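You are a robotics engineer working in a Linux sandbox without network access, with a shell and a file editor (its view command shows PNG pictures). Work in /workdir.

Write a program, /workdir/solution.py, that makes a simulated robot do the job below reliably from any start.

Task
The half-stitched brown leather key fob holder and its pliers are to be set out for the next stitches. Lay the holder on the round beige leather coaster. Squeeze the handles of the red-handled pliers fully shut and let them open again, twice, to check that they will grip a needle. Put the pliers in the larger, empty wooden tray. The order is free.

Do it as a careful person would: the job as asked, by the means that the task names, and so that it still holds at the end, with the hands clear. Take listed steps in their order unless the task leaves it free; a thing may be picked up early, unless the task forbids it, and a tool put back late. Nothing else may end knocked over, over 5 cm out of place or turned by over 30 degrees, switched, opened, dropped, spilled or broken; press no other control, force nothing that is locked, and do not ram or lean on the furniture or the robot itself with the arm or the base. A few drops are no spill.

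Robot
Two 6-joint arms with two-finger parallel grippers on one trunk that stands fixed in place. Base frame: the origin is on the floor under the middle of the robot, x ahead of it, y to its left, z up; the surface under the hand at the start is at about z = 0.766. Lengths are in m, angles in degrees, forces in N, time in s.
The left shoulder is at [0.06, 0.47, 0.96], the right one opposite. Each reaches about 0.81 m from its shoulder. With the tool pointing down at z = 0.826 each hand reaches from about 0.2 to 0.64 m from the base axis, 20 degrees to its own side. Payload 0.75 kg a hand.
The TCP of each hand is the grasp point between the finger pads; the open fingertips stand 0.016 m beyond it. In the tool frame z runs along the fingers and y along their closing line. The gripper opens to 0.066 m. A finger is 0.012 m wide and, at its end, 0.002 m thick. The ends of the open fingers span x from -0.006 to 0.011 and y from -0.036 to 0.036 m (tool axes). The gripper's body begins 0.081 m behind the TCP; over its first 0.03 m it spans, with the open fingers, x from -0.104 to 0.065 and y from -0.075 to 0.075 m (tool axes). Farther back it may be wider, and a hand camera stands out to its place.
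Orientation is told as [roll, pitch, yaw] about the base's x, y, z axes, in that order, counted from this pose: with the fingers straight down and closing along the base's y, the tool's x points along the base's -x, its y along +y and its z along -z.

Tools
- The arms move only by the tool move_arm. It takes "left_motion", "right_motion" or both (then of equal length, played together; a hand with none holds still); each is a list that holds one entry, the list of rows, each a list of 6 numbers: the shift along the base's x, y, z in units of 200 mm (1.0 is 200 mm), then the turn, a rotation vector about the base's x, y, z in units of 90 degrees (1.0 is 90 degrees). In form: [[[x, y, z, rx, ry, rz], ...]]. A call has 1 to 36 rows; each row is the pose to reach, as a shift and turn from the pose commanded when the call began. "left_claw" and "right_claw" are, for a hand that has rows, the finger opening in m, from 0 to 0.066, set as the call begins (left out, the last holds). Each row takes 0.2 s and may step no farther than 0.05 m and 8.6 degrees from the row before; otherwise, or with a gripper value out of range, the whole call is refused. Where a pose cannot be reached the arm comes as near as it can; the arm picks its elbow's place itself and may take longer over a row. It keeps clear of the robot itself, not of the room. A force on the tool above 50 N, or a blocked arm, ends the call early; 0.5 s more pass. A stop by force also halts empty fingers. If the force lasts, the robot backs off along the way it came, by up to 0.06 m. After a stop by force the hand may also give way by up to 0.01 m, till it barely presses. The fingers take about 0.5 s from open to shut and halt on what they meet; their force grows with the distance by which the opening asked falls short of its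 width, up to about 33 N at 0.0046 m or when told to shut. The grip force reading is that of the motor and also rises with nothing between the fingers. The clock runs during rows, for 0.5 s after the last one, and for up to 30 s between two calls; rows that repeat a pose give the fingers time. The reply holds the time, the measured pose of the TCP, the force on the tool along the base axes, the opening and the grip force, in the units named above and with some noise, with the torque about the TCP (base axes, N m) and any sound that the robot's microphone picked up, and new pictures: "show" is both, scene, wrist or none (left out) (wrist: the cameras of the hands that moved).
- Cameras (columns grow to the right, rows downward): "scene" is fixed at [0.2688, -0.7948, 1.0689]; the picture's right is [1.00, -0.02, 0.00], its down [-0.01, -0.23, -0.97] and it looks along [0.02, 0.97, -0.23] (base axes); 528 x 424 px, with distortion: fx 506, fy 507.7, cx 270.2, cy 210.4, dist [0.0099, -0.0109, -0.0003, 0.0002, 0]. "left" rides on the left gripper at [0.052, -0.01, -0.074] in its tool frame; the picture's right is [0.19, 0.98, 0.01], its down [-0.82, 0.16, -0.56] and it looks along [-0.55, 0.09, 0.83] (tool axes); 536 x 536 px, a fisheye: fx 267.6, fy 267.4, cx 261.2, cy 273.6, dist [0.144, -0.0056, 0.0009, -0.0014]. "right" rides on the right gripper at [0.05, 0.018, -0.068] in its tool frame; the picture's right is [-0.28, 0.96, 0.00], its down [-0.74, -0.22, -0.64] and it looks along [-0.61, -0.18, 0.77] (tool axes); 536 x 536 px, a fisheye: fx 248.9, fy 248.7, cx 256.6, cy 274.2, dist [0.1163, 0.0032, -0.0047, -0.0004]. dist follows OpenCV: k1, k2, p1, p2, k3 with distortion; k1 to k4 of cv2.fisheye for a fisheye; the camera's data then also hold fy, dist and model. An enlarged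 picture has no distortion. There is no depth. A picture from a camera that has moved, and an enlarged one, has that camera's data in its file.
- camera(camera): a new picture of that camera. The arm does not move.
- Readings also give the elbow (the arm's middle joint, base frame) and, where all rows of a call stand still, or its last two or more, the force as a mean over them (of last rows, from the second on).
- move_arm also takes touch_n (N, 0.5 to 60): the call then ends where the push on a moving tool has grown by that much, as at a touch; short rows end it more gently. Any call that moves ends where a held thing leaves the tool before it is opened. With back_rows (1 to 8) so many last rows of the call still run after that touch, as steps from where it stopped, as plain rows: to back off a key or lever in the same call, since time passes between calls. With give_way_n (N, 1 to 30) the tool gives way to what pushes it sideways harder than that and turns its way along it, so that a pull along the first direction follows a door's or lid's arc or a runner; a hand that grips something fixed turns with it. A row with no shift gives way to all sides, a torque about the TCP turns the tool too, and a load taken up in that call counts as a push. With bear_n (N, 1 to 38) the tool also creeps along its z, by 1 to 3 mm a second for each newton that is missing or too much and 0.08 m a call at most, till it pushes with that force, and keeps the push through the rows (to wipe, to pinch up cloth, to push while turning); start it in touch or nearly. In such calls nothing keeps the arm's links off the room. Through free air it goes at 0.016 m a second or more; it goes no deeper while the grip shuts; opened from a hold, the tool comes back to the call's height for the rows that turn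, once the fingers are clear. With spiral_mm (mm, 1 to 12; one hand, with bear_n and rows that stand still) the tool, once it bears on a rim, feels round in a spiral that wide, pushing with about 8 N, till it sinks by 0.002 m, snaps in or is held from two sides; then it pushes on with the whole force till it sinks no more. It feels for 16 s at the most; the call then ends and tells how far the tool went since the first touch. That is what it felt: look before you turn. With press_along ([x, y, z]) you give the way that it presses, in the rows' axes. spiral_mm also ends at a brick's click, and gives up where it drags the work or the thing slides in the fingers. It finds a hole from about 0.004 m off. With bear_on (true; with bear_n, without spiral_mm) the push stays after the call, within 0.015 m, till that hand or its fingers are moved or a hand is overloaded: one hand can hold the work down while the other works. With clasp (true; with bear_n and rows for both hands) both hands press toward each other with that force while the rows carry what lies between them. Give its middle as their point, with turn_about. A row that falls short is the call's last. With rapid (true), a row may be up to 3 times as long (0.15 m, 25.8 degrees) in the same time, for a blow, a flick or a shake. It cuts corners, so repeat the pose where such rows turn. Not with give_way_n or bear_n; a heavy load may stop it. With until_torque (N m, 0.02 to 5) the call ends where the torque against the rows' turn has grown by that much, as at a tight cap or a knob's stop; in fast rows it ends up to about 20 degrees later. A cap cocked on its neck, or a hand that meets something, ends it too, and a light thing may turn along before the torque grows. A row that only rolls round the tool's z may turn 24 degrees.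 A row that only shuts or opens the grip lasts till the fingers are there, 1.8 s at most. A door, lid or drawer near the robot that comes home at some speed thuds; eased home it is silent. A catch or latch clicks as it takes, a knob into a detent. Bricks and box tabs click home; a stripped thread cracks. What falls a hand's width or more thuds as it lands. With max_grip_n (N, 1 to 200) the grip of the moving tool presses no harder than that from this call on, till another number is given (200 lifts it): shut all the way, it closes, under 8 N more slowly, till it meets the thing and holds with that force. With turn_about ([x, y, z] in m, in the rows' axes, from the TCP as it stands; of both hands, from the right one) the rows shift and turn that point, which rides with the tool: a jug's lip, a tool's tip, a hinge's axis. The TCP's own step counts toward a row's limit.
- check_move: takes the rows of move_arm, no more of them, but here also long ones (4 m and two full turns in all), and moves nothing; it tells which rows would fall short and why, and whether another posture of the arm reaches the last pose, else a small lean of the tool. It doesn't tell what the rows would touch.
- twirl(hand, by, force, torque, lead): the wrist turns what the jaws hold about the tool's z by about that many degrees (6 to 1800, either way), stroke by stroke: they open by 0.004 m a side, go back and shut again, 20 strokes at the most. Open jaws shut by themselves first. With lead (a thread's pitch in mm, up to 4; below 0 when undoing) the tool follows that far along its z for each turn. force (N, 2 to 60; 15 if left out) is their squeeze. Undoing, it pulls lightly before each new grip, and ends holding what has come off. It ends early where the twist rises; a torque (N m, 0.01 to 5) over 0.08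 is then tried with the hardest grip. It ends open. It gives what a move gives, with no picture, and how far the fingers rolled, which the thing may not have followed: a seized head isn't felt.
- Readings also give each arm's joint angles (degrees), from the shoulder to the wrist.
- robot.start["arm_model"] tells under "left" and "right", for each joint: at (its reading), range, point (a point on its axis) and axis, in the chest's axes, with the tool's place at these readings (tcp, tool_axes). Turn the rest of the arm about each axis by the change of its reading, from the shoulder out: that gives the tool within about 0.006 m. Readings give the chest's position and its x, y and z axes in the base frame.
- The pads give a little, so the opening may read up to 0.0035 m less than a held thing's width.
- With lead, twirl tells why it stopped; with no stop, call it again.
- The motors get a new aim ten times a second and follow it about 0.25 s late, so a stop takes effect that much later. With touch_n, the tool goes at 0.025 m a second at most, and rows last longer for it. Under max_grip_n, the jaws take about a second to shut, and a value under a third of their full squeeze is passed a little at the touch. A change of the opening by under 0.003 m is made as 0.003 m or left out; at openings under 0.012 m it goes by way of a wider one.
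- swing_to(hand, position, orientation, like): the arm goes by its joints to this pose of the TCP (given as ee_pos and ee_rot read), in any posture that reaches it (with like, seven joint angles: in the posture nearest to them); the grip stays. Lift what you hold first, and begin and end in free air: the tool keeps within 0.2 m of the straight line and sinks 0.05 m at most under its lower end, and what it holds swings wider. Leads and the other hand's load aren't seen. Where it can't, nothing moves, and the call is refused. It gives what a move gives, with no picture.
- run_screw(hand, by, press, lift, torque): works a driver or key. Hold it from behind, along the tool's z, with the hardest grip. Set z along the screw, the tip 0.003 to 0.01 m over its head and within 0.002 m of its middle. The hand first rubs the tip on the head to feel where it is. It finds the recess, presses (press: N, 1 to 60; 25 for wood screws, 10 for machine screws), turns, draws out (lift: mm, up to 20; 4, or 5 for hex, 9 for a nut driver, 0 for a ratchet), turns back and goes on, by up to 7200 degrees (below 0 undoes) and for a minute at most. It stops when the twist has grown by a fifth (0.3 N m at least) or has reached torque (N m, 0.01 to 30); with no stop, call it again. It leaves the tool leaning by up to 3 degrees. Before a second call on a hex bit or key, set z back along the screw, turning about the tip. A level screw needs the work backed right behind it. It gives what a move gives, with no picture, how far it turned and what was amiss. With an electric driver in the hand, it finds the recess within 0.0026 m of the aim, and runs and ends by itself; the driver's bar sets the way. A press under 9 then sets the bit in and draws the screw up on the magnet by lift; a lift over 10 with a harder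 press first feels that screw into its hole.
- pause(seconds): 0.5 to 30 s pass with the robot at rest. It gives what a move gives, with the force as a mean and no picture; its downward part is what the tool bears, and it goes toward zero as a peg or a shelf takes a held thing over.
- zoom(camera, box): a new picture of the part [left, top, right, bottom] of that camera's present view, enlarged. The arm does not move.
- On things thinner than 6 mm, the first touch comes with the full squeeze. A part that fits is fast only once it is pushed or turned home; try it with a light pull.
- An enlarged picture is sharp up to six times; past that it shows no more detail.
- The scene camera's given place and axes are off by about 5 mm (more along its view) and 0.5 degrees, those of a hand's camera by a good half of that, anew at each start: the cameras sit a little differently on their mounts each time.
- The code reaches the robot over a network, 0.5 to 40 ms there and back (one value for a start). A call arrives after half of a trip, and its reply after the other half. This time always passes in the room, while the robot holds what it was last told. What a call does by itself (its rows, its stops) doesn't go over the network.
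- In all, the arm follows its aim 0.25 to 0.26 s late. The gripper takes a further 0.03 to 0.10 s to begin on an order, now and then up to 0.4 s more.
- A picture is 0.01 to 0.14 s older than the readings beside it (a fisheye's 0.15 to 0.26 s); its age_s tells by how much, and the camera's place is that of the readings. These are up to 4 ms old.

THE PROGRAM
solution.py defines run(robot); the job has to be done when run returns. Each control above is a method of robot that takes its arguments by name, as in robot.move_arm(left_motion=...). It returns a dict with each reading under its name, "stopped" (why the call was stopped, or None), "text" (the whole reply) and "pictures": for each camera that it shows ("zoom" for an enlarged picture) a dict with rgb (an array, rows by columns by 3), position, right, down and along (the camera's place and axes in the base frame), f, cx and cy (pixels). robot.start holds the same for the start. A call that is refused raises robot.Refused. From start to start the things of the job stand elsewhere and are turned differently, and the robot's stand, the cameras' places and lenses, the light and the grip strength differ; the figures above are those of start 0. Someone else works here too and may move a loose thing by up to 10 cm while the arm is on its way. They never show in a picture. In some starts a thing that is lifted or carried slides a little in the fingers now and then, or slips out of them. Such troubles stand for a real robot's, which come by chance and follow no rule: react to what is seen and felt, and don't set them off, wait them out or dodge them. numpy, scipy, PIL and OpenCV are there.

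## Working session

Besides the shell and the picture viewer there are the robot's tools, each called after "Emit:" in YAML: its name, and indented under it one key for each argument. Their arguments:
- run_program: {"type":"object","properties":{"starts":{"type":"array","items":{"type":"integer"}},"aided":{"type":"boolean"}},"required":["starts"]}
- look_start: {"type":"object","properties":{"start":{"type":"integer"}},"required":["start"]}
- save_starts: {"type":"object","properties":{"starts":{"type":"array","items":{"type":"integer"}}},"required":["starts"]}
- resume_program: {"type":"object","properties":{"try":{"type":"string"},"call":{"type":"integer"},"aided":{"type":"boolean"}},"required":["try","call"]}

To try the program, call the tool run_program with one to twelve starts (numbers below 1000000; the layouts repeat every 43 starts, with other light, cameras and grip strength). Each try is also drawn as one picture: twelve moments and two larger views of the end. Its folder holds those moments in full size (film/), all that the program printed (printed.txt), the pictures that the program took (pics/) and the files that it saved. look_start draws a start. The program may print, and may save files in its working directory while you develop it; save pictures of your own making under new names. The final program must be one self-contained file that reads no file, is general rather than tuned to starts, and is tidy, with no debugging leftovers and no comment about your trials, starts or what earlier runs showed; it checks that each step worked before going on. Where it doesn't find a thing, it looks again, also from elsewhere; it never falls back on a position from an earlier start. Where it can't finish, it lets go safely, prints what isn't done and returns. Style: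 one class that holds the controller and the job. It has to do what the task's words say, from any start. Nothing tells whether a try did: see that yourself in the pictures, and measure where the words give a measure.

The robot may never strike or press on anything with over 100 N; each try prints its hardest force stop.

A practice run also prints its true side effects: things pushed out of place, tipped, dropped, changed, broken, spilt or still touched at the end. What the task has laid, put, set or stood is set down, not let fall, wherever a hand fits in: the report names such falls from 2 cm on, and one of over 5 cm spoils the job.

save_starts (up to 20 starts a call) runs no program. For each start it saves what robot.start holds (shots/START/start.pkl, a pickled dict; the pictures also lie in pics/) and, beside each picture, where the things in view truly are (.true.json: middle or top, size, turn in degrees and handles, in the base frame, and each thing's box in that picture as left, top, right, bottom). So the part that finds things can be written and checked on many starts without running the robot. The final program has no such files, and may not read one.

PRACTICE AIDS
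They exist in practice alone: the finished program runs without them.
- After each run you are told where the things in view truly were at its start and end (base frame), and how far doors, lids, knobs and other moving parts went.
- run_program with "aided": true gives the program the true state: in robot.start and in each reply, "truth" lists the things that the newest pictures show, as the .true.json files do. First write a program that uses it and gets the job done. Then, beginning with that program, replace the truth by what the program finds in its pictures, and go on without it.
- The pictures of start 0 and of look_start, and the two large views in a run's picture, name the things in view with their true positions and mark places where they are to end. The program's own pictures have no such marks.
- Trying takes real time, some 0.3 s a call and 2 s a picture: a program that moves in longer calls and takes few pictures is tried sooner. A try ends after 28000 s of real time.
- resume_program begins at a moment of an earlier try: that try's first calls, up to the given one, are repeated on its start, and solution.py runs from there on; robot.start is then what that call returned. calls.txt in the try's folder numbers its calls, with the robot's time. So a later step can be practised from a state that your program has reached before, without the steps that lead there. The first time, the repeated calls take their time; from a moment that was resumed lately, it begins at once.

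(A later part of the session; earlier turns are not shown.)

```bash
cd /workdir && sed -n 200,640p solution.py
```

```text
    mask = cv2.erode(clear, np.ones((9, 9), np.uint8))
    points, marks = cv2.SIFT_create(2500, contrastThreshold=0.008).detectAndCompute(grey, mask)
    if marks is None:
        return np.zeros((0, 3)), np.zeros((0, 128), np.float32)
    return to_rays(picture, np.array([p.pt for p in points])), np.sqrt(marks / (marks.sum(1, keepdims=True) + 1))


def matched_rays(first, second):
    """Rays to the same spots in two views, as rows of two camera-frame directions."""
    if min(len(first.marks), len(second.marks)) < 20:
        return np.zeros((0, 6))
    pairs = [(a.queryIdx, a.trainIdx) for a, b in cv2.BFMatcher().knnMatch(first.marks, second.marks, k=2)
             if a.distance < 0.75 * b.distance]
    if len(pairs) < 15:
        return np.zeros((0, 6))
    a, b = (view.rays[list(index)] for view, index in zip((first, second), zip(*pairs)))
    _, good = cv2.findEssentialMat(a[:, :2] / a[:, 2:], b[:, :2] / b[:, 2:], np.eye(3), cv2.RANSAC, 0.999, 0.005)
    if good is None or good.sum() < 12:
        return np.zeros((0, 6))
    return np.c_[a, b][good.ravel() > 0]


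def streaks(tones):
    """For each pixel of the bench at 1 mm: how much of a thin grey line runs through it, and of a thin dark one."""
    greyness, lightness = tones @ np.float32([-0.5, -0.5, 1]), tones @ np.float32([0, 0.5, 0.5])
    grey = np.zeros_like(greyness)
    for angle in np.arange(16) * np.pi / 16:
        along, across = np.moveaxis(turned(grid((0.5, 0.5), 9.5, 1), -angle), -1, 0)
        window = np.exp(-(along / 7) ** 4 - (across / 1.3) ** 2 / 2)
        kernel = window * (np.average(across ** 2, weights=window) - across ** 2)
        line, shift = cv2.filter2D(greyness, -1, kernel / np.abs(kernel).sum()), np.rint(7 * heading(angle)).astype(int)
        grey = np.maximum(grey, np.minimum(np.roll(line, shift, (0, 1)), np.roll(line, -shift, (0, 1))))
    dark = cv2.morphologyEx(cv2.GaussianBlur(lightness, (0, 0), 0.8), cv2.MORPH_BLACKHAT, np.ones((7, 7)))
    return np.dstack([cv2.dilate(grey, np.ones((3, 3))), cv2.blur(cv2.dilate(dark, np.ones((7, 7))), (5, 5))])


def robust_step(residuals, x, tolerance, spread):
    """One Gauss-Newton step that ignores residuals far beyond their tolerance and pulls x toward zero."""
    r = residuals(x)
    weight = 1 / (1 + (r / tolerance) ** 2) / max(1.0, tolerance)
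    slope = np.array([(residuals(x + 1e-6 * e) - r) * weight / 1e-6 for e in np.eye(len(x))])
    return x - np.linalg.solve(slope @ slope.T + np.diag(spread ** -2), slope @ (r * weight) + x / spread ** 2)


# ------------------------------------------------------------------------------------------ shapes

def edge_points(polygon, spacing, bright_inside=True):
    """Points along a counterclockwise polygon, as rows of x, y and the direction to the brighter side."""
    closed = np.r_[polygon, polygon[:1]]
    run = np.r_[0, np.cumsum(length(np.diff(closed, axis=0)))]
    marks = np.arange(spacing / 2, run[-1], spacing)
    before, after = (np.stack([np.interp(marks + d, run, c) for c in closed.T], axis=1) for d in (-2e-4, 2e-4))
    along = np.arctan2(*(after - before).T[::-1])
    return np.c_[(before + after) / 2, along + (np.pi / 2 if bright_inside else -np.pi / 2)]


def rounded_box(half_x, half_y, radius, x=0.0):
    corners = np.array([[1, 1], [-1, 1], [-1, -1], [1, -1]]) * [half_x - radius, half_y - radius] + [x, 0]
    return np.concatenate([c + radius * heading((k + np.linspace(0, 1, 12)) * np.pi / 2)
                           for k, c in enumerate(corners)])


def handle_spine(x):
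    """Points on the middle line of the left handle, and its direction there; the jaws point along x from the pivot."""
    cubic = np.polyfit([-0.084, -0.0753, -0.0635, -0.0496, -0.0345, -0.0195],
                       [0.0201, 0.0215, 0.0219, 0.0203, 0.0162, 0.0101], 3)
    return np.c_[x, np.polyval(cubic, x)], np.arctan(np.polyval(np.polyder(cubic), x))


def handle_edges():
    """The outlines of both red handles."""
    spine, slope = handle_spine(np.linspace(-0.084, -0.023, 12))
    cap = np.linspace(-np.pi / 2, np.pi / 2, 8)
    polygon = np.r_[spine + HANDLE_RADIUS * heading(slope - np.pi / 2),
                    spine[-1] + HANDLE_RADIUS * heading(slope[-1] + cap),
                    (spine + HANDLE_RADIUS * heading(slope + np.pi / 2))[::-1],
                    spine[0] - HANDLE_RADIUS * heading(slope[0] + cap)]
    edges = edge_points(polygon, 0.004)
    return np.r_[edges, edges * [1, -1, -1]]


def layer(z, edges, shown=(-np.inf, np.inf), either_way=False):
    """Edges at height z; each shows while the camera's slant toward its bright side is in this range."""
    return SimpleNamespace(z=z, edges=edges, shown=shown, rectify=np.abs if either_way else np.positive)


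LIGHTNESS = np.float32([0.0, 1.0, 0.0])  # weights of the logarithms of red, green and blue
PALENESS = np.float32([0.0, 0.3, 0.7])
WARMTH = np.float32([1.0, 0.0, -1.0])
REDNESS = np.float32([1.0, -1.6, 0.6])
HANDLE_RADIUS, HOLDER_TOP = 0.0042, 0.0193
COASTER_RADIUS, COASTER_TOP = 0.0467, 0.0035
TRAY_INSIDE, TRAY_WALL, TRAY_FLOOR, TRAY_RIM = np.array([0.094, 0.064]), 0.005, 0.006, 0.025
FLANGE = np.array([[39.5, 18], [23, 27.5], [-31, 27.5], [-39.5, 17],
                   [-39.5, -17], [-31, -27.5], [23, -27.5], [39.5, -18]]) / 1000

# Each thing at size 1: the edges it is known by, the yaws and sizes to try, the scores that prove it
# at a new place and at its known one, and the corners of the ground that it covers.
SHAPES = {
    "pliers": SimpleNamespace(
        layers=[layer(HANDLE_RADIUS, handle_edges())],
        colour=REDNESS, contrast=0.2, yaws=np.arange(0, 360, 6) * DEG, sizes=(0.96, 1.04, 1.12),
        sure=0.62, in_place=0.66,
        outline=np.array([[0.03, 0], [-0.055, 0.026], [-0.089, 0.025], [-0.089, -0.025], [-0.055, -0.026]])),
    "holder": SimpleNamespace(
        layers=[layer(HOLDER_TOP, edge_points(rounded_box(0.0084, 0.0135, 0.005, -0.0145), 0.002, False)),
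                layer(0.0102, edge_points(rounded_box(0.0313, 0.0213, 0.009, 0.0026), 0.003), (-np.inf, 0.2)),
                layer(0.0015, edge_points(FLANGE, 0.007, False), (-0.1, np.inf))],
        colour=LIGHTNESS, contrast=0.2, yaws=np.arange(0, 360, 10) * DEG, sizes=(0.97, 1.09),
        sure=0.5, in_place=0.58,
        outline=FLANGE),
    "coaster": SimpleNamespace(
        layers=[layer(COASTER_TOP, edge_points(rounded_box(*[COASTER_RADIUS] * 3), 0.004))],
        colour=PALENESS, contrast=0.045, yaws=[0.0], sizes=np.arange(0.9, 1.2, 0.04),
        sure=0.6, in_place=0.4,
        outline=COASTER_RADIUS * heading(np.arange(12) * 30 * DEG)),
    "tray": SimpleNamespace(
        layers=[layer(TRAY_RIM, edge_points(rounded_box(*TRAY_INSIDE, 0.001), 0.008, False)),
                layer(TRAY_RIM, edge_points(rounded_box(*TRAY_INSIDE + TRAY_WALL, 0.002), 0.016), either_way=True)],
        colour=LIGHTNESS, contrast=0.06, yaws=np.arange(0, 180, 3) * DEG, sizes=np.arange(0.87, 1.2, 0.04),
        sure=0.6, in_place=0.68,
        outline=(TRAY_INSIDE + TRAY_WALL) * np.array([[1, 1], [-1, 1], [-1, -1], [1, -1]])),
}
BASES = {"pliers": "tray", "holder": "coaster"}


def placed(thing, xy, yaw, lift=0.0):
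    """The same thing at another place, or at many; lift is its height over the bench."""
    return SimpleNamespace(xy=xy, yaw=yaw, size=thing.size, lift=lift)


def outline(name, thing):
    """The corners of the ground that a thing covers."""
    return thing.xy[..., None, :] + thing.size * turned(SHAPES[name].outline, np.asarray(thing.yaw)[..., None])


def displacement(name, before, after):
    """How far the outline of a thing has shifted between two sightings."""
    if name == "coaster":
        return length(after.xy - before.xy)
    return length(outline(name, before)[:, None] - outline(name, after)).min(axis=1).max()


def depth_inside(tray, points):
    """How far plane points lie inside the tray's walls; negative outside."""
    return np.min(TRAY_INSIDE * tray.size - np.abs(turned(points - tray.xy, -tray.yaw)), axis=-1)


def ground(name, thing):
    """Points spread over the ground that a thing covers, and a little beyond."""
    corners = outline(name, thing)
    middle = corners.mean(axis=-2, keepdims=True)
    rim = np.concatenate([corners, (corners + np.roll(corners, 1, axis=-2)) / 2], axis=-2)
    return np.concatenate([middle + share * (rim - middle) for share in (0.3, 0.7, 1.1)], axis=-2)


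def gripper_corners(tip, axes, opening):
    """The outer corners of the fingers, from their ends upward, and those of the gripper's body."""
    spread = np.asarray(opening)[..., None, None] / 2 * np.sign(FINGERS) * [0, 1, 0]
    return [tip[..., None, :] + corners @ np.swapaxes(axes, -1, -2) for corners in (FINGERS + spread, BODY)]


def hold(name, spots, opening, widths, force=200, max_skew=6, pitches=range(-30, 46, 5), rolls=(-3, 0, 3)):
    """A way to grip a thing at spots of x, y, direction and cost, with all the grasps that it allows."""
    index, end, skew, pitch, roll = combinations(np.arange(len(spots)), (0, 180), np.arange(-max_skew, max_skew + 1, 3),
                                                 pitches, rolls).T
    x, y, yaw, cost = np.array(spots, float)[index].T
    cost = cost + (skew / 6) ** 2 + (pitch / 50) ** 2 + (roll / 3) ** 2 + end / 900
    columns = [x, y, 0 * x, yaw + end * DEG, skew * DEG, pitch * DEG, roll * DEG, 0 * x + opening, cost]
    grasps = np.rec.fromarrays(columns, names="x, y, height, yaw, skew, pitch, roll, opening, cost")
    return SimpleNamespace(name=name, grasps=grasps, plain=grasps[(skew == 0) & (roll == 0) & (cost < 0.9)],
                           widths=widths, force=force)


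def handle_spots():
    """Spots on either handle; the nearer to the pliers' middle of weight, the better."""
    left = np.c_[np.c_[handle_spine(np.array([-0.04, -0.055, -0.07]))], [0.0, 1.0, 3.0]]
    return np.r_[left, left * [1, -1, -1, 1]]


def holder_hold(widths, x=-0.012, **limits):
    """A light hold across the holder that keeps off the threads, which leave the middle of its right side."""
    grip = hold("holder", [(0, 0, 0, 0)], OPEN, widths, force=12, **limits)
    for grasps in (grip.grasps, grip.plain):
        grasps.x = (np.where(grasps.skew > 7 * DEG, 0.016, x) - 0.012 * np.tan(grasps.skew)
                    + 0.003 * np.tan(grasps.pitch) * np.cos(grasps.yaw))
        grasps.y = -0.02 * grasps.roll * np.cos(grasps.yaw)
    return grip


BOTH_HANDLES = hold("pliers", [(-0.06, 0, 0, 0)], OPEN, (0.035, 0.042))
ONE_HANDLE = hold("pliers", handle_spots(), 0.026, (0.004, 0.012), rolls=(-6, -3, 0, 3, 6))  # leaves the pliers open
BOTH_EDGES = holder_hold((0.0505, 0.063), max_skew=3)
# Tipped sideways, the upper finger passes over the flange to the dome, which leaves room to come askew.
EDGE_AND_DOME = holder_hold((0.043, 0.063), max_skew=24, rolls=(-10, 10))
# For the last of the arms' reach, the hand leans till its body all but meets the bench.
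FAR_EDGES = holder_hold(BOTH_EDGES.widths, x=-0.024, max_skew=3, pitches=range(45, 54, 2))
FAR_EDGE_AND_DOME = holder_hold(EDGE_AND_DOME.widths, max_skew=30, pitches=range(45, 54, 2), rolls=(-12, -10, 10, 12))


def squared_up(grasps):
    """Grasps as they are once the closing fingers have turned the thing into line."""
    grasps = grasps.copy()
    grasps.skew = 0.0
    return grasps


class Job:
    """The controller of both arms, and the job that they do."""

    def __init__(self, robot):
        self.robot = robot
        self.state = dict(robot.start)
        self.arms = {hand: self.describe_arm(hand) for hand in SIDE}
        self.focus = self.locate_work()
        distance = {hand: length(self.focus - arm.shoulder[:2]) for hand, arm in self.arms.items()}
        nearer, farther = sorted(distance, key=distance.get)
        self.hands = [nearer, farther] if distance[farther] < 0.95 else [nearer]  # those that take part
        self.room = None  # for each mm around the focus, the distance to loose things that have no part in the job
        self.front = None  # a line that lies safely on the bench, along its near edge
        self.squeezes = 0
        self.set_down_by = {}

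    def describe_arm(self, hand):
        model, picture = self.state["arm_model"][hand], self.state["pictures"][hand]
        points = np.array(model["point"])
        tcp, axes = self.reading(hand)
        camera_axes = rotation(rotation_vector(np.array([picture[k] for k in ("right", "down", "along")]).T))
        return SimpleNamespace(
            shoulder=points[1] + self.state["chest position"],
            upper=length(points[3] - points[1]), fore=length(points[5] - points[3]),
            hand=length(model["tcp"] - points[5]), max_lean=model["range"][1][1] * DEG + UPPER_ARM_KINK,
            mount=axes.T @ (picture["position"] - tcp), mount_axes=axes.T @ camera_axes,
            errors=np.zeros(8), bench=None, views=[], matches=np.zeros((0, 8)),
            overview=[], things={}, load=None)

    def locate_work(self):
        """Roughly where the work lies: on the scene camera's line of sight, as far out as the hands wait."""
        scene = self.state["pictures"]["scene"]
        origin, sight = np.array(scene["position"][:2]), unit(np.array(scene["along"][:2]))
        depths = [dot(self.reading(hand)[0][:2] - origin, sight) for hand in SIDE]
        return origin + sight * np.clip(0.8, min(depths), max(depths))

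    # ---------------------------------------------------------------------------------- kinematics

    def reading(self, hand, state=None):
        """The TCP and the tool's axes as the motors tell them."""
        state = state or self.state
        axes = Rotation.from_euler("xyz", state[hand + "_ee_rot"], degrees=True).as_matrix() @ DOWNWARD
        return np.array(state[hand + "_ee_pos"]), axes

    def posture(self, hand, tcp, axes):
        """The elbow-up posture for TCP poses: the angle, axis and pivot of each joint."""
        arm = self.arms[hand]
        wrist = tcp - arm.hand * axes[..., 2]
        span = wrist - arm.shoulder
        stretch, radius, outward = length(span), length(span[..., :2]), unit(span * [1, 1, 0])
        cosine = (stretch ** 2 + arm.upper ** 2 - arm.fore ** 2) / (2 * stretch * arm.upper)
        lean = np.arctan2(radius, span[..., 2]) - np.arccos(np.clip(cosine, -1, 1))
        upper = np.sin(lean)[..., None] * outward + np.cos(lean)[..., None] * UP
        elbow = arm.shoulder + arm.upper * upper
        fore, across = unit(wrist - elbow), np.cross(UP, outward)
        fold, bend = (np.arccos(np.clip(dot(fore, link), -1, 1)) for link in (upper, axes[..., 2]))
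        waist = np.arctan2(span[..., 1], span[..., 0])
        joint_axes = np.broadcast_arrays(UP, across, across, fore, unit(np.cross(fore, axes[..., 2])), axes[..., 2])
        pivots = np.broadcast_arrays(arm.shoulder, arm.shoulder, elbow, wrist, wrist, wrist)
        spin = np.stack(joint_axes, axis=-1)
        shift = np.stack([np.cross(a, tcp - p) for a, p in zip(joint_axes, pivots)], axis=-1)
        return SimpleNamespace(angles=np.stack([waist, lean, fold, 0 * bend, bend, 0 * bend], axis=-1),
                               waist=waist, lean=lean, bend=bend, stretch=stretch, radius=radius,
                               spin=spin, shift=shift)

    def corrected(self, hand, tcp, axes, sign=1):
        """Turns read TCP poses into true ones or, with sign -1, true ones into read ones."""
        posture = self.posture(hand, tcp, axes)
        errors = sign * np.r_[0, self.arms[hand].errors[:5]]
        return tcp + posture.shift @ errors, rotation(posture.spin @ errors) @ axes

    def pose(self, hand):
        tcp, axes = self.corrected(hand, *self.reading(hand))
        return tcp + axes @ TIP, axes

    def to_reading(self, hand, tip, axes):
        return self.corrected(hand, tip - axes @ TIP, axes, -1)

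    # --------------------------------------------------------------------------------- calibration

    def add_view(self, hand, shot):
        """Files a hand's picture with its pose, and matches it with the most alike of the earlier ones."""
        arm, picture = self.arms[hand], shot["pictures"][hand]
        tcp, axes = self.reading(hand, shot)
        posture = self.posture(hand, tcp, axes)
        clear = clear_pixels(picture, arm.mount, arm.mount_axes, shot[hand + "_opening"])
        view = SimpleNamespace(hand=hand, picture=picture, tcp=tcp, axes=axes, spin=posture.spin,
                               shift=posture.shift, clear=clear)
        view.rays, view.marks = features(picture, clear)
        unlike = {k: length(old.tcp - tcp) + 0.1 * length(rotation_vector(old.axes.T @ axes))
                  for k, old in enumerate(arm.views) if length(old.tcp - tcp) > 0.025}
        for k in sorted(unlike, key=unlike.get)[:4]:
            rays = matched_rays(arm.views[k], view)
            arm.matches = np.r_[arm.matches, np.c_[np.tile([k, len(arm.views)], (len(rays), 1)), rays]]
        arm.views.append(view)
        return view

    def cameras(self, hand, views, errors):
        """The true places and axes of the camera in these views, if the readings have these errors."""
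        arm, joints = self.arms[hand], np.r_[0, errors[:5]]
        axes = rotation([v.spin @ joints for v in views]) @ np.array([v.axes for v in views])
        places = np.array([v.tcp + v.shift @ joints for v in views]) + axes @ arm.mount
        return places, axes @ arm.mount_axes @ rotation(errors[5:8])

    def calibrate(self, hand):
        """Fits the errors of the readings and the height of the bench to all matched features, once they show it."""
        arm = self.arms[hand]
        first, second = arm.matches[:, :2].astype(int).T

        def sight_lines(x):
            places, axes = self.cameras(hand, arm.views, x)
            return (places[first], apply(axes[first], arm.matches[:, 2:5]),
                    places[second], apply(axes[second], arm.matches[:, 5:8]))

        def misses(x):
            """By how many pixels the two sight lines of each match miss each other."""
            p, a, q, b = sight_lines(x)
            across_a, across_b = np.cross(q - p, a), np.cross(q - p, b)
            return 260 * dot(across_a, b) / np.hypot(length(across_a), length(across_b))

        def misses_on_bench(x):
            """The same, and by how many pixels they fail to meet on the bench."""
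            p, a, q, b = sight_lines(x)
            spot = p + a * ((x[8] - p[:, 2]) / np.minimum(a[:, 2], -0.01))[:, None]
            return np.r_[misses(x), 180 * dot(np.cross(unit(spot - q), b), unit(np.cross(q - p, b)))]

        tolerances = [1.0, 0.5, 0.5]
        if arm.bench is None:
            for tolerance in np.geomspace(20, 0.5, 10):
                arm.errors = robust_step(misses, arm.errors, tolerance, ERROR_SPREAD)
            p, a, q, b = sight_lines(arm.errors)
            normal = np.cross(a, b)
            depth = dot(np.cross(q - p, b), normal) / (dot(normal, normal) + 1e-12)
            heights = (p[:, 2] + depth * a[:, 2])[(length(normal) > 0.15) & (a[:, 2] < -0.6) & (depth < 0.6)]
            if len(heights) < 40:
                arm.errors = np.zeros(8)
                return
            arm.bench = max(heights, key=lambda z: np.sum(np.abs(heights - z) < 0.003))
            tolerances = np.geomspace(2, 0.5, 10)
        x = np.r_[arm.errors, arm.bench]
        for tolerance in tolerances:
            x = robust_step(misses_on_bench, x, tolerance, np.r_[ERROR_SPREAD, 10.0])
        arm.errors, arm.bench = x[:8], x[8]

    # ------------------------------------------------------------------------------------- finding

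    def project(self, view, points, height):
        """The sight lines of a view to plane points at a height over the bench, and their pixels."""
        arm = self.arms[view.hand]
        (place,), (axes,) = self.cameras(view.hand, [view], arm.errors)
        rays = np.float32(at_height(points, arm.bench + height)) - np.float32(place)
        return rays, to_pixels(view.picture, rays @ np.float32(axes))

    def blend(self, views, plane, height, blur, measure):
        """Measures something on a level plane in each view, and blends the results, the steepest views foremost."""
        total, weights = 0.0, 0.0
        for view in views:
            rays, pixels = self.project(view, plane, height)
            tones = sample(np.log(view.picture["rgb"] + np.float32(10)), pixels)
            seen = cv2.GaussianBlur(sample(np.float32(view.clear), pixels), (0, 0), blur) > 0.9
            weight = seen * np.clip(-rays[..., 2] / length(rays), 0, 1) ** 16
            total, weights = total + weight[..., None] * measure(tones, rays), weights + weight
        return total / np.maximum(weights, 1e-30)[..., None], weights > 1e-15

    def slopes(self, views, colour, plane, height, blur):
        """For each point of a level plane: the step in colour across it, if it is seen, and the camera's slant."""
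        def measure(tones, rays):
            image = cv2.GaussianBlur(tones @ colour, (0, 0), blur)
            return np.dstack([*np.gradient(image * 2.5 * blur), rays[..., :2] / rays[..., 2:]])

        values, seen = self.blend(views, plane, height, blur, measure)
        return values[..., :2], seen, values[..., 2:]

    def candidates(self, shape, views, centre, half, lift):
        """The best few rough places of a shape within half of centre, as x, y, yaw and size."""
        step, border = 0.002, 80
        plane = grid(centre, np.asarray(half) + border * step, step)
        directions = heading(np.arange(16) * np.pi / 8).astype(np.float32)
        votes = []
        for part in shape.layers:
            slope, _, slant = self.slopes(views, shape.colour, plane, lift + part.z, 1.1)
            slope = slope / np.hypot(length(slope), shape.contrast)[..., None]
            votes.append([np.int16(200 * part.rectify(slope @ d) ** 3) * (np.digitize(slant @ d, part.shown) == 1)
                          for d in directions])
        inner = plane[border:-border, border:-border]
        rows, columns = inner.shape[:2]
        settings = combinations(shape.yaws, shape.sizes)
        best, winner = np.full((rows, columns), -np.inf, np.float32), np.zeros((rows, columns), int)
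        for index, (yaw, size) in enumerate(settings):
            score = np.zeros_like(best, np.int16)
            for part, vote in zip(shape.layers, votes):
                cells = np.rint(turned(part.edges[:, :2], yaw) * size / step).astype(int) + border
                bins = np.rint((part.edges[:, 2] + yaw) * 8 / np.pi).astype(int) % 16
                for (i, j), k in zip(cells, bins):
                    score += vote[k][i:i + rows, j:j + columns]
            winner[score > best] = index
            best = np.maximum(best, score)
        found = []
        for _ in range(4):
            cell = np.unravel_index(best.argmax(), best.shape)
            found.append(np.r_[inner[cell], settings[winner[cell]]])
            best[length(inner - inner[cell]) < 0.02] = -np.inf
        return found

    def fit(self, shape, views, guess, lift):
        """Lays a shape exactly on the edges near a rough place; its score tells how well they agree."""
        step = 0.0006
        extent = max(length(part.edges[:, :2]).max() for part in shape.layers)
        plane = grid(guess[:2], 1.25 * extent + 0.015, step)
        scale = 0.002 * np.array([1, 1, 1 / extent, 1 / extent])
        sights = np.array([self.project(view, guess[:2], 0.0)[0] for view in views])
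        slant = min(sights[:, :2] / sights[:, 2:], key=length)
        shown = [part.edges[np.digitize(heading(part.edges[:, 2] + guess[2]) @ slant, part.shown) == 1]
                 for part in shape.layers]

        def probe(x, fields):
            """For each edge point: the step in colour across it, along it, and whether it is seen."""
            rows = []
            for part, edges, (slope, seen, _) in zip(shape.layers, shown, fields):
                cells = ((x[:2] + x[3] * turned(edges[:, :2], x[2]) - plane[0, 0]) / step).T
                values = np.stack([map_coordinates(slope[..., k], cells, order=1) for k in (0, 1)], axis=-1)
                values = part.rectify(turned(values, -edges[:, 2] - x[2]))
                rows.append(np.c_[values, map_coordinates(seen, cells, order=0)])
            return np.concatenate(rows).T

        def misfit(change):
            across = probe(x + change * scale, fields)[0]
            return 2e-4 * dot(change, change) - np.tanh(across / (4 * shape.contrast)).mean()

        x = np.array(guess, float)
        for blur in (3.0, 1.3):
            fields = [self.slopes(views, shape.colour, plane, lift + part.z * x[3], blur) for part in shape.layers]
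            x = x + scale * minimize(misfit, np.zeros(4), method="Nelder-Mead",
                                     options={"initial_simplex": np.eye(5, 4) - 0.2, "xatol": 0.02, "fatol": 1e-4}).x
```

```bash
cd /workdir && sed -n 640,980p solution.py
```

```text
                                     options={"initial_simplex": np.eye(5, 4) - 0.2, "xatol": 0.02, "fatol": 1e-4}).x
            if blur == 3.0:
                across, along, seen = probe(x, fields)
        agreement = (across / np.sqrt(across ** 2 + along ** 2 + shape.contrast ** 2)) ** 3
        support = np.mean(agreement * seen) * (shape.sizes[0] - 0.1 < x[3] < shape.sizes[-1] + 0.15)
        return SimpleNamespace(xy=x[:2], yaw=x[2], size=x[3], lift=lift,
                               seen=seen.mean(), support=support, score=support / max(seen.mean(), 0.7))

    def fits(self, name, views, centre, half, lift=0.0):
        """The convincing fits of a thing within half of centre and by lift over the bench, the best first."""
        shape, known = SHAPES[name], self.arms[views[0].hand].things.get(name)
        found = [self.fit(shape, views, guess, lift) for guess in self.candidates(shape, views, centre, half, lift)]
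        found = [thing for thing in found if not known or abs(thing.size - known.size) < 0.16]
        return sorted((thing for thing in found if thing.score >= shape.sure), key=lambda thing: -thing.score)

    def note(self, hand, name, thing):
        """Keeps where a hand saw a thing; the other hand keeps a sighting of its own unless the thing has moved."""
        thing.witness = hand
        theirs = self.arms[other(hand)].things.get(name, thing)
        if theirs.witness == hand or displacement(name, theirs, thing) > 0.03:
            self.arms[other(hand)].things[name] = thing
        self.arms[hand].things[name] = thing

    def photograph(self, hand):
        return self.command(hand, np.zeros((1, 6)), show="wrist")

    def look(self, hand):
        view = self.add_view(hand, self.photograph(hand))
        self.calibrate(hand)
        return view

    def hide(self, view, name, thing):
        """Blanks a thing out of a view, so that it does not count against what lies beneath it."""
        _, pixels = self.project(view, outline(name, thing), thing.lift + np.array([[0.0], [0.014]]))
        cv2.fillConvexPoly(view.clear, cv2.convexHull(pixels.reshape(-1, 2).astype(np.int32)), 0)

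    def refit(self, name, view):
        """Fits a thing near where it is known to be, and tells how far from there it came out."""
        known = self.arms[view.hand].things[name]
        thing = self.fit(SHAPES[name], [view], np.r_[known.xy, known.yaw, known.size], known.lift)
        return thing, displacement(name, known, thing)

    def spot(self, name, view):
        """Finds a thing in a view: by a part of it if it has stayed in place, else by most of it."""
        things = self.arms[view.hand].things
        if name == "coaster":
            self.hide(view, "holder", things["holder"])
        if name == "holder":
            things[name].lift = self.floor(view.hand, things[name].xy)
        thing, shift = self.refit(name, view)
        if thing.support / max(thing.seen, 0.3) < SHAPES[name].in_place or shift > 0.01:
            found = self.fits(name, [view], things[name].xy, 0.14, things[name].lift)
            if not found:
                return False
            thing = found[0]
        if name == "pliers":  # they look larger when they lie or lean on something
            shift = (things[name].size / thing.size - 1) * self.project(view, thing.xy, thing.lift)[0]
            thing = placed(things[name], thing.xy + shift[:2], thing.yaw, max(thing.lift + shift[2], 0.0))
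        self.note(view.hand, name, thing)
        return True

    def inspect(self, hand, *names):
        """Looks for things from above the first one, from up to three sides, and failing that all over the bench."""
        arm = self.arms[hand]
        self.park(other(hand))
        for turn in (0, 50 * DEG, -50 * DEG):
            middle = at_height(outline(names[0], arm.things[names[0]]).mean(axis=0), arm.bench + LOOKOUT)
            yaw = self.posture(hand, middle, DOWNWARD).waist + turn
            self.travel(hand, middle - at_height(0.04 * heading(yaw), 0.0), tool_axes(yaw))
            view = self.look(hand)
            names = [name for name in names if not self.spot(name, view)]
            if not names:
                return
        self.survey(names)

    def scan(self, hand, sector, shift):
        """Photographs a sector of a hand's reach from above, keeping off the tall things at the back of the bench."""
        arm, side, height, shots = self.arms[hand], SIDE[hand], self.high(), []
        for radius, bearing, yaw, pitch in SURVEY + shift:
            xy = arm.shoulder[:2] + (radius if sector < 0 else min(radius, 0.45)) * heading(side * (sector + bearing))
            self.travel(hand, at_height(xy, height), tool_axes(side * (sector + yaw), pitch))
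            shots.append(self.photograph(hand))
        if not arm.views:
            arm.mount = mount_from_fingers([shot["pictures"][hand] for shot in shots], arm.mount, arm.mount_axes)
        arm.overview += [self.add_view(hand, shot) for shot in shots]
        self.calibrate(hand)

    def sweep(self, extent, shift):
        """Scans with each hand its sector nearest to the work and all others within extent of it."""
        self.withdraw()
        for hand in self.hands:
            arm = self.arms[hand]
            arm.overview = []
            distances = length(arm.shoulder[:2] + 0.4 * heading(SIDE[hand] * SECTORS) - self.focus)
            for k in np.argsort(distances)[:max(1, np.sum(distances < extent))]:
                self.scan(hand, SECTORS[k], shift)
            self.park(hand)
        self.hands = [hand for hand in self.hands if self.arms[hand].bench is not None] or self.hands

    def survey(self, names):
        """Searches the bench for these things, if need be again from other places and farther afield."""
        for extent, shift in ((0.42, [0, 0, 0, 0]), (0.55, [0, -7, -30, -5]), (0.7, [-0.01, 6, 25, 10])):
            self.sweep(extent, np.multiply(shift, [1, DEG, DEG, DEG]))
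            if self.arms[self.hands[0]].bench is not None:
                names = [name for name in names if not self.discover(name, extent + 0.15)]
            if not names:
                self.chart_room(extent + 0.15)
                return
        raise LookupError("not found: " + ", ".join(names))

    def discover(self, name, half):
        """Notes the sweep's best sightings of a thing within half of the focus, and tells whether there are any."""
        sightings = [(self.merit(hand, name, thing), hand, thing) for hand in self.hands
                     for thing in self.fits(name, self.arms[hand].overview, self.focus, half)]
        sightings = sorted((s for s in sightings if s[0] >= SHAPES[name].sure), key=lambda s: s[0])
        for _, hand, thing in sightings:
            self.note(hand, name, thing)
        return bool(sightings)

    def merit(self, hand, name, thing):
        """The score of a sighting; a tray or coaster must show in several views, and be neither patterned nor grey."""
        shape, views = SHAPES[name], self.arms[hand].overview
        if name not in BASES.values():
            return thing.score
        scores = [self.fit(shape, views[k::2], np.r_[thing.xy, thing.yaw, thing.size], 0.0).score for k in (0, 1)]
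        inside = grid(thing.xy, 0.55 * shape.outline[:, 1].max(), 0.002)
        slope, seen, _ = self.slopes(views, LIGHTNESS, inside, 0.002, 1.1)
        edges = np.median(cv2.dilate(np.where(seen, length(slope), 1), np.ones((11, 11))))
        warmth = np.median(self.blend(views, inside, 0.002, 1.1, lambda tones, _: tones)[0] @ WARMTH)
        return np.mean(scores) - max(edges - 0.1, 0) - 0.6 * max(0.55 - warmth, 0)

    def chart_room(self, half):
        """Charts the needles and other loose things by the grey lines that they make on the wood; threads are dark."""
        plane = grid(self.focus, half, 0.001)
        bare = np.ones(plane.shape[:2], bool)
        for arm in map(self.arms.get, self.hands):
            values, seen = self.blend(arm.overview, plane, 0.0005, 6.0, lambda tones, _: streaks(tones))
            (grey, dark), (usual_grey, usual_dark) = np.moveaxis(values, -1, 0), np.percentile(values[seen], 40, axis=0)
            marks = np.uint8((grey > 2.5 * usual_grey + 0.005) & (dark - usual_dark < 5.5 * grey))
            for name, thing in arm.things.items():
                corners = np.int32((outline(name, thing) - plane[0, 0])[:, ::-1] * 1000)
                cv2.polylines(cv2.fillConvexPoly(marks, corners, 0), [corners], True, 0, 20)
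            _, labels, stats, _ = cv2.connectedComponentsWithStats(marks)
            bare &= (labels == 0) | (stats[labels, cv2.CC_STAT_AREA] < 40)
        self.room = 0.001 * cv2.distanceTransform(np.uint8(bare), cv2.DIST_L2, 5)

    # -------------------------------------------------------------------------------------- moving

    def command(self, hand, rows, **options):
        """Plays rows of shifts and rotation vectors, counted from the present command."""
        scaled = rows / np.repeat([0.2, 90 * DEG], 3)
        reply = self.robot.move_arm(**{hand + "_motion": [scaled.tolist()]}, **options)
        self.state.update(reply)
        if reply["stopped"]:
            raise RuntimeError(f"the {hand} hand was stopped: {reply['stopped']}")
        return reply

    def lead(self, hand):
        """How far the command of each joint is ahead of the joint, judged by the motors' torque."""
        tcp, axes = self.reading(hand)
        posture = self.posture(hand, tcp, axes)
        levers = posture.shift - np.cross(posture.spin.T, self.arms[hand].hand * axes[:, 2]).T
        force, torque = (np.array(self.state[hand + key]) for key in ("_contact_force", "_wrist_torque"))
        return -np.r_[force @ levers[:, :3], torque @ posture.spin[:, 3:]] * SOFTNESS

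    def coordinates(self, hand, tip, axes):
        """A pose as six numbers that can be blended without winding the wrist past its stop."""
        lean, yaw = lean_and_yaw(axes)
        waist = self.posture(hand, tip, axes).waist
        return np.r_[tip, turned(lean[:2], -yaw), waist + wrap(yaw - waist)]

    def rows_along(self, hand, path):
        """Rows that lead the soft joints along a path of coordinates, ahead by what their friction takes."""
        arm = self.arms[hand]
        frames = rotation(path[:, 5:] * UP) @ rotation(at_height(path[:, 3:5], 0.0)) @ DOWNWARD
        tcps, frames = self.to_reading(hand, path[:, :3], frames)
        spans = tcps - arm.hand * frames[..., 2] - arm.shoulder
        room = np.sqrt(MAX_STRETCH ** 2 - spans[:, 2] ** 2)
        tcps -= unit(spans * [1, 1, 0]) * np.maximum(length(spans[:, :2]) - room, 0)[:, None]
        tcps[0], frames[0] = self.reading(hand)
        posture = self.posture(hand, tcps, frames)
        limits = (FRICTION + FRICTION_PER_REACH * posture.radius[:, None, None]) * SOFTNESS
        leads = [self.lead(hand)]
        excess = leads[0] - np.clip(leads[0], *limits[0])
        limits += [np.minimum(excess, 0), np.maximum(excess, 0)]
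        for step, limit in zip(np.diff(posture.angles, axis=0), limits[1:]):
            leads.append(np.clip(leads[-1] + 10 * step, *limit))
        tcps = tcps + apply(posture.shift, leads)
        frames = rotation(apply(posture.spin, leads)) @ frames
        steps = np.diff(np.c_[tcps, rotation_vector(frames @ frames[0].T)], axis=0)
        parts = 1 + np.maximum(length(steps[:, :3]) / 0.048, length(steps[:, 3:]) / (8.3 * DEG)).astype(int)
        return np.cumsum(np.repeat(steps / parts[:, None], parts, axis=0), axis=0)[:36]

    def move(self, hand, tip, axes, pace=BRISK, bow=(0.0, 0.0)):
        """Moves to a pose, starting and ending softly."""
        start, goal = self.coordinates(hand, *self.pose(hand)), self.coordinates(hand, tip, axes)
        steps = np.diff(curve(start, goal, bow, np.linspace(0, 1, 21)), axis=0)
        count = 1.57 * max(length(steps[:, :3]).sum(), length(steps[:, 3:]).sum() / 3.2) / pace
        legs = 1 + int(count / 28)
        share = (1 - np.cos(np.linspace(0, np.pi, 3 + int(count / legs)))) / 2
        for leg in range(legs):
            self.command(hand, self.rows_along(hand, curve(start, goal, bow, (leg + np.r_[share, 1]) / legs)))

    def settle(self, hand, tip, axes, tolerance):
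        """Moves to a pose and corrects what is left of the error across the bench."""
        for _ in range(4):
            self.move(hand, tip, axes, CALM)
            if length((self.pose(hand)[0] - tip) * [1, 1, 0.3]) < tolerance:
                break

    def move_to_height(self, hand, z, pace=BRISK):
        tip, axes = self.pose(hand)
        self.move(hand, at_height(tip[:2], z), axes, pace)

    def travel(self, hand, tip, axes):
        """Goes up, across and down; the way across lies as high as the higher end and bends round the shoulder."""
        start = self.pose(hand)[0]
        turn = self.posture(hand, tip, DOWNWARD).waist - self.posture(hand, start, DOWNWARD).waist
        if tip[2] > start[2] + 0.02:
            self.move_to_height(hand, tip[2])
        height = start[2] if tip[2] < start[2] - 0.03 else tip[2]
        self.move(hand, at_height(tip[:2], height), axes, bow=(-0.03 * turn * abs(turn), 0.0))
        if height > tip[2]:
            self.move(hand, tip, axes)

    def high(self):
        """A height at which the tips are clear of all that stands on the bench."""
        bench = self.arms[self.hands[0]].bench
        return bench + HIGH if bench is not None else self.robot.start[self.hands[0] + "_ee_pos"][2] + 0.025

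    def park(self, hand):
        place = np.array([PARK[0], SIDE[hand] * PARK[1], self.high()])
        if length(self.pose(hand)[0] - place) > 0.03:
            self.travel(hand, place, DOWNWARD)

    def relax(self, hand, share):
        """Takes the command a share of the way back to where the hand is, so that it no longer presses."""
        posture, lead = self.posture(hand, *self.reading(hand)), share * self.lead(hand)
        self.command(hand, -np.outer([0.5, 1], np.r_[posture.shift @ lead, posture.spin @ lead]))

    def grip(self, hand, opening, force=200):
        """Opens or shuts the fingers, and tells the opening at which they came to rest."""
        self.command(hand, np.zeros((5, 6)), max_grip_n=force, **{hand + "_claw": opening})
        return self.state[hand + "_opening"]

    # ------------------------------------------------------------------------------------ planning

    def floor(self, hand, xy):
        """How high over the bench fingertips come to stand around plane points."""
        tray, coaster = (self.arms[hand].things[name] for name in ("tray", "coaster"))
        return (TRAY_FLOOR * tray.size * (depth_inside(tray, xy) > 0)
                + COASTER_TOP * coaster.size * (length(xy - coaster.xy) < COASTER_RADIUS + 0.01))

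    def grasp_pose(self, hand, thing, grasp, above=0.0):
        """The hand's poses for grasps on a thing, or that far above them."""
        yaw = thing.yaw + grasp.yaw + grasp.skew
        xy = thing.xy + thing.size * turned(np.stack([grasp.x, grasp.y], axis=-1), thing.yaw)
        lowest_corner = TIP_HALF_WIDTH * np.abs(np.sin(grasp.pitch)) + grasp.opening / 2 * np.abs(np.sin(grasp.roll))
        z = self.floor(hand, xy) + grasp.height + lowest_corner + above
        # The finger nearer to the robot rides a little higher, lest it catch on the bench's edge.
        roll = grasp.roll + 1.2 * DEG * np.sin(yaw - self.front.inward)
        return at_height(xy, self.arms[hand].bench + z), tool_axes(yaw, grasp.pitch, roll)

    def clearance(self, hand, tip, axes, opening):
        """The room that the gripper has to spare at poses: to the tray's walls, the bench and the robot's plate."""
        arm, tray = self.arms[hand], self.arms[hand].things["tray"]
        rim = arm.bench + TRAY_RIM * tray.size + 0.012
        fingers, body = gripper_corners(tip, axes, opening)
        depth, above_rim = depth_inside(tray, fingers[..., :12, :2]), fingers[..., :12, 2] > rim
        walls = np.maximum(np.min(depth + above_rim, axis=-1), np.min(above_rim - depth - TRAY_WALL, axis=-1))
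        beneath = np.where(depth_inside(tray, body[..., :2]) > -0.035, rim, arm.bench + 0.01)
        rooms = [walls - 0.004, np.min(body[..., 2] - beneath, axis=-1)]
        tcp, read_axes = self.to_reading(hand, tip, axes)
        for corners in [fingers, body] + gripper_corners(tcp + read_axes @ TIP, read_axes, opening):
            beside = (corners[..., :2] * [1, SIDE[hand]] - PLATE_CORNER) @ heading(np.arange(3) * 45 * DEG).T
            rooms.append(np.maximum(beside, corners[..., 2:] - PLATE_TOP).min(axis=-2).max(axis=-1))
        return np.min(rooms, axis=0)

    def hazard(self, points, margin):
        """From 1 where one of the plane points meets a loose thing, toward 0 where all keep off by many margins."""
        cells = np.moveaxis((points - self.focus) * 1000 + len(self.room) / 2, -1, 0)
        return np.exp(-map_coordinates(self.room, cells, order=0).min(axis=-1) / margin)

    def brink(self, points):
        """Above 1 where the middle of plane points is much nearer to the bench's edge than tray and coaster are."""
        return np.maximum((self.front.xy - points.mean(axis=-2)) @ heading(self.front.inward), 0) / 0.06

    def strain(self, hand, thing, grasp, above=0.0):
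        """How awkward grasps are; infinite if out of reach or without room for the gripper."""
        arm = self.arms[hand]
        tip, axes = self.grasp_pose(hand, thing, grasp)
        posture = self.posture(hand, *self.to_reading(hand, tip, axes))
        raised = self.posture(hand, *self.to_reading(hand, tip + 0.025 * UP, axes))
        stretch = np.maximum(posture.stretch, raised.stretch)
        twist = np.abs(wrap(lean_and_yaw(axes)[1] - posture.waist))
        clearance = self.clearance(hand, tip + above * UP, axes, grasp.opening)
        possible = ((stretch < MAX_STRETCH) & (posture.lean < arm.max_lean - 1.5 * DEG) & (posture.radius > 0.13)
                    & (np.abs(posture.bend - 67 * DEG) < 52 * DEG) & (twist < 145 * DEG) & (clearance > 0))
        cost = (np.exp((stretch - MAX_STRETCH) / 0.008) + np.exp((posture.lean - arm.max_lean) / (3 * DEG))
                + (twist / (150 * DEG)) ** 4 + np.exp(-clearance / 0.004)
                + 4 * self.hazard(gripper_corners(tip, axes, grasp.opening)[0][..., :4, :2], 0.008))
        return np.where(possible, cost, np.inf)

    def strains(self, hand, places, grasps):
        """The strain of each grasp, by rows, at each of many places; a few at a time, to spare memory."""
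        return np.concatenate([self.strain(hand, places, grasps[k:k + 12, None]) for k in range(0, len(grasps), 12)])

    def plan(self, grip, targets, hand):
        """The cheapest of a hand's grasps and the target that suits it; the cost is infinite if there is none."""
        grasps = grip.grasps.copy()
        grasps.cost += self.strain(hand, self.arms[hand].things[grip.name], grasps)
        grasps = grasps[np.argsort(grasps.cost)[:120]]
        places, cost = (targets if np.isfinite(grasps.cost[0]) else self.in_place)(hand, grip.name)
        cost = cost + grasps.cost[:, None] + self.strains(hand, places, squared_up(grasps))
        i, k = np.unravel_index(cost.argmin(), cost.shape)
        return SimpleNamespace(cost=cost[i, k], hand=hand, grip=grip, grasp=grasps[i], targets=targets,
                               place=placed(places, places.xy[k], places.yaw[k]))

    def choose(self, ways, hand=None):
        """The plan for the first way that works, by this hand if it can."""
        for grip, targets in ways:
            for hands in ([hand], self.hands) if hand else (self.hands,):
                plan = min((self.plan(grip, targets, each) for each in hands), key=lambda plan: plan.cost)
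                if np.isfinite(plan.cost):
                    return plan
        raise LookupError(f"no hand reaches the {ways[0][0].name}")

    def ways(self, name):
        """How to grip a thing and where to bring it: straight to its base, or else by way of the bench."""
        if name == "pliers":
            return [(ONE_HANDLE, self.in_tray), (ONE_HANDLE, self.on_the_way)]
        grips = (BOTH_EDGES, EDGE_AND_DOME, FAR_EDGES, FAR_EDGE_AND_DOME)
        return [(BOTH_EDGES, self.on_coaster)] + [(grip, self.on_the_way) for grip in grips]

    def in_place(self, hand, name):
        """Like the other targets, gives places for a thing and their costs: here just the one it has."""
        thing = self.arms[hand].things[name]
        return placed(thing, thing.xy[None], np.r_[thing.yaw]), np.zeros(1)

    def in_tray(self, hand, name):
        """Places well inside the tray, best where a hand has room to squeeze the handles."""
```

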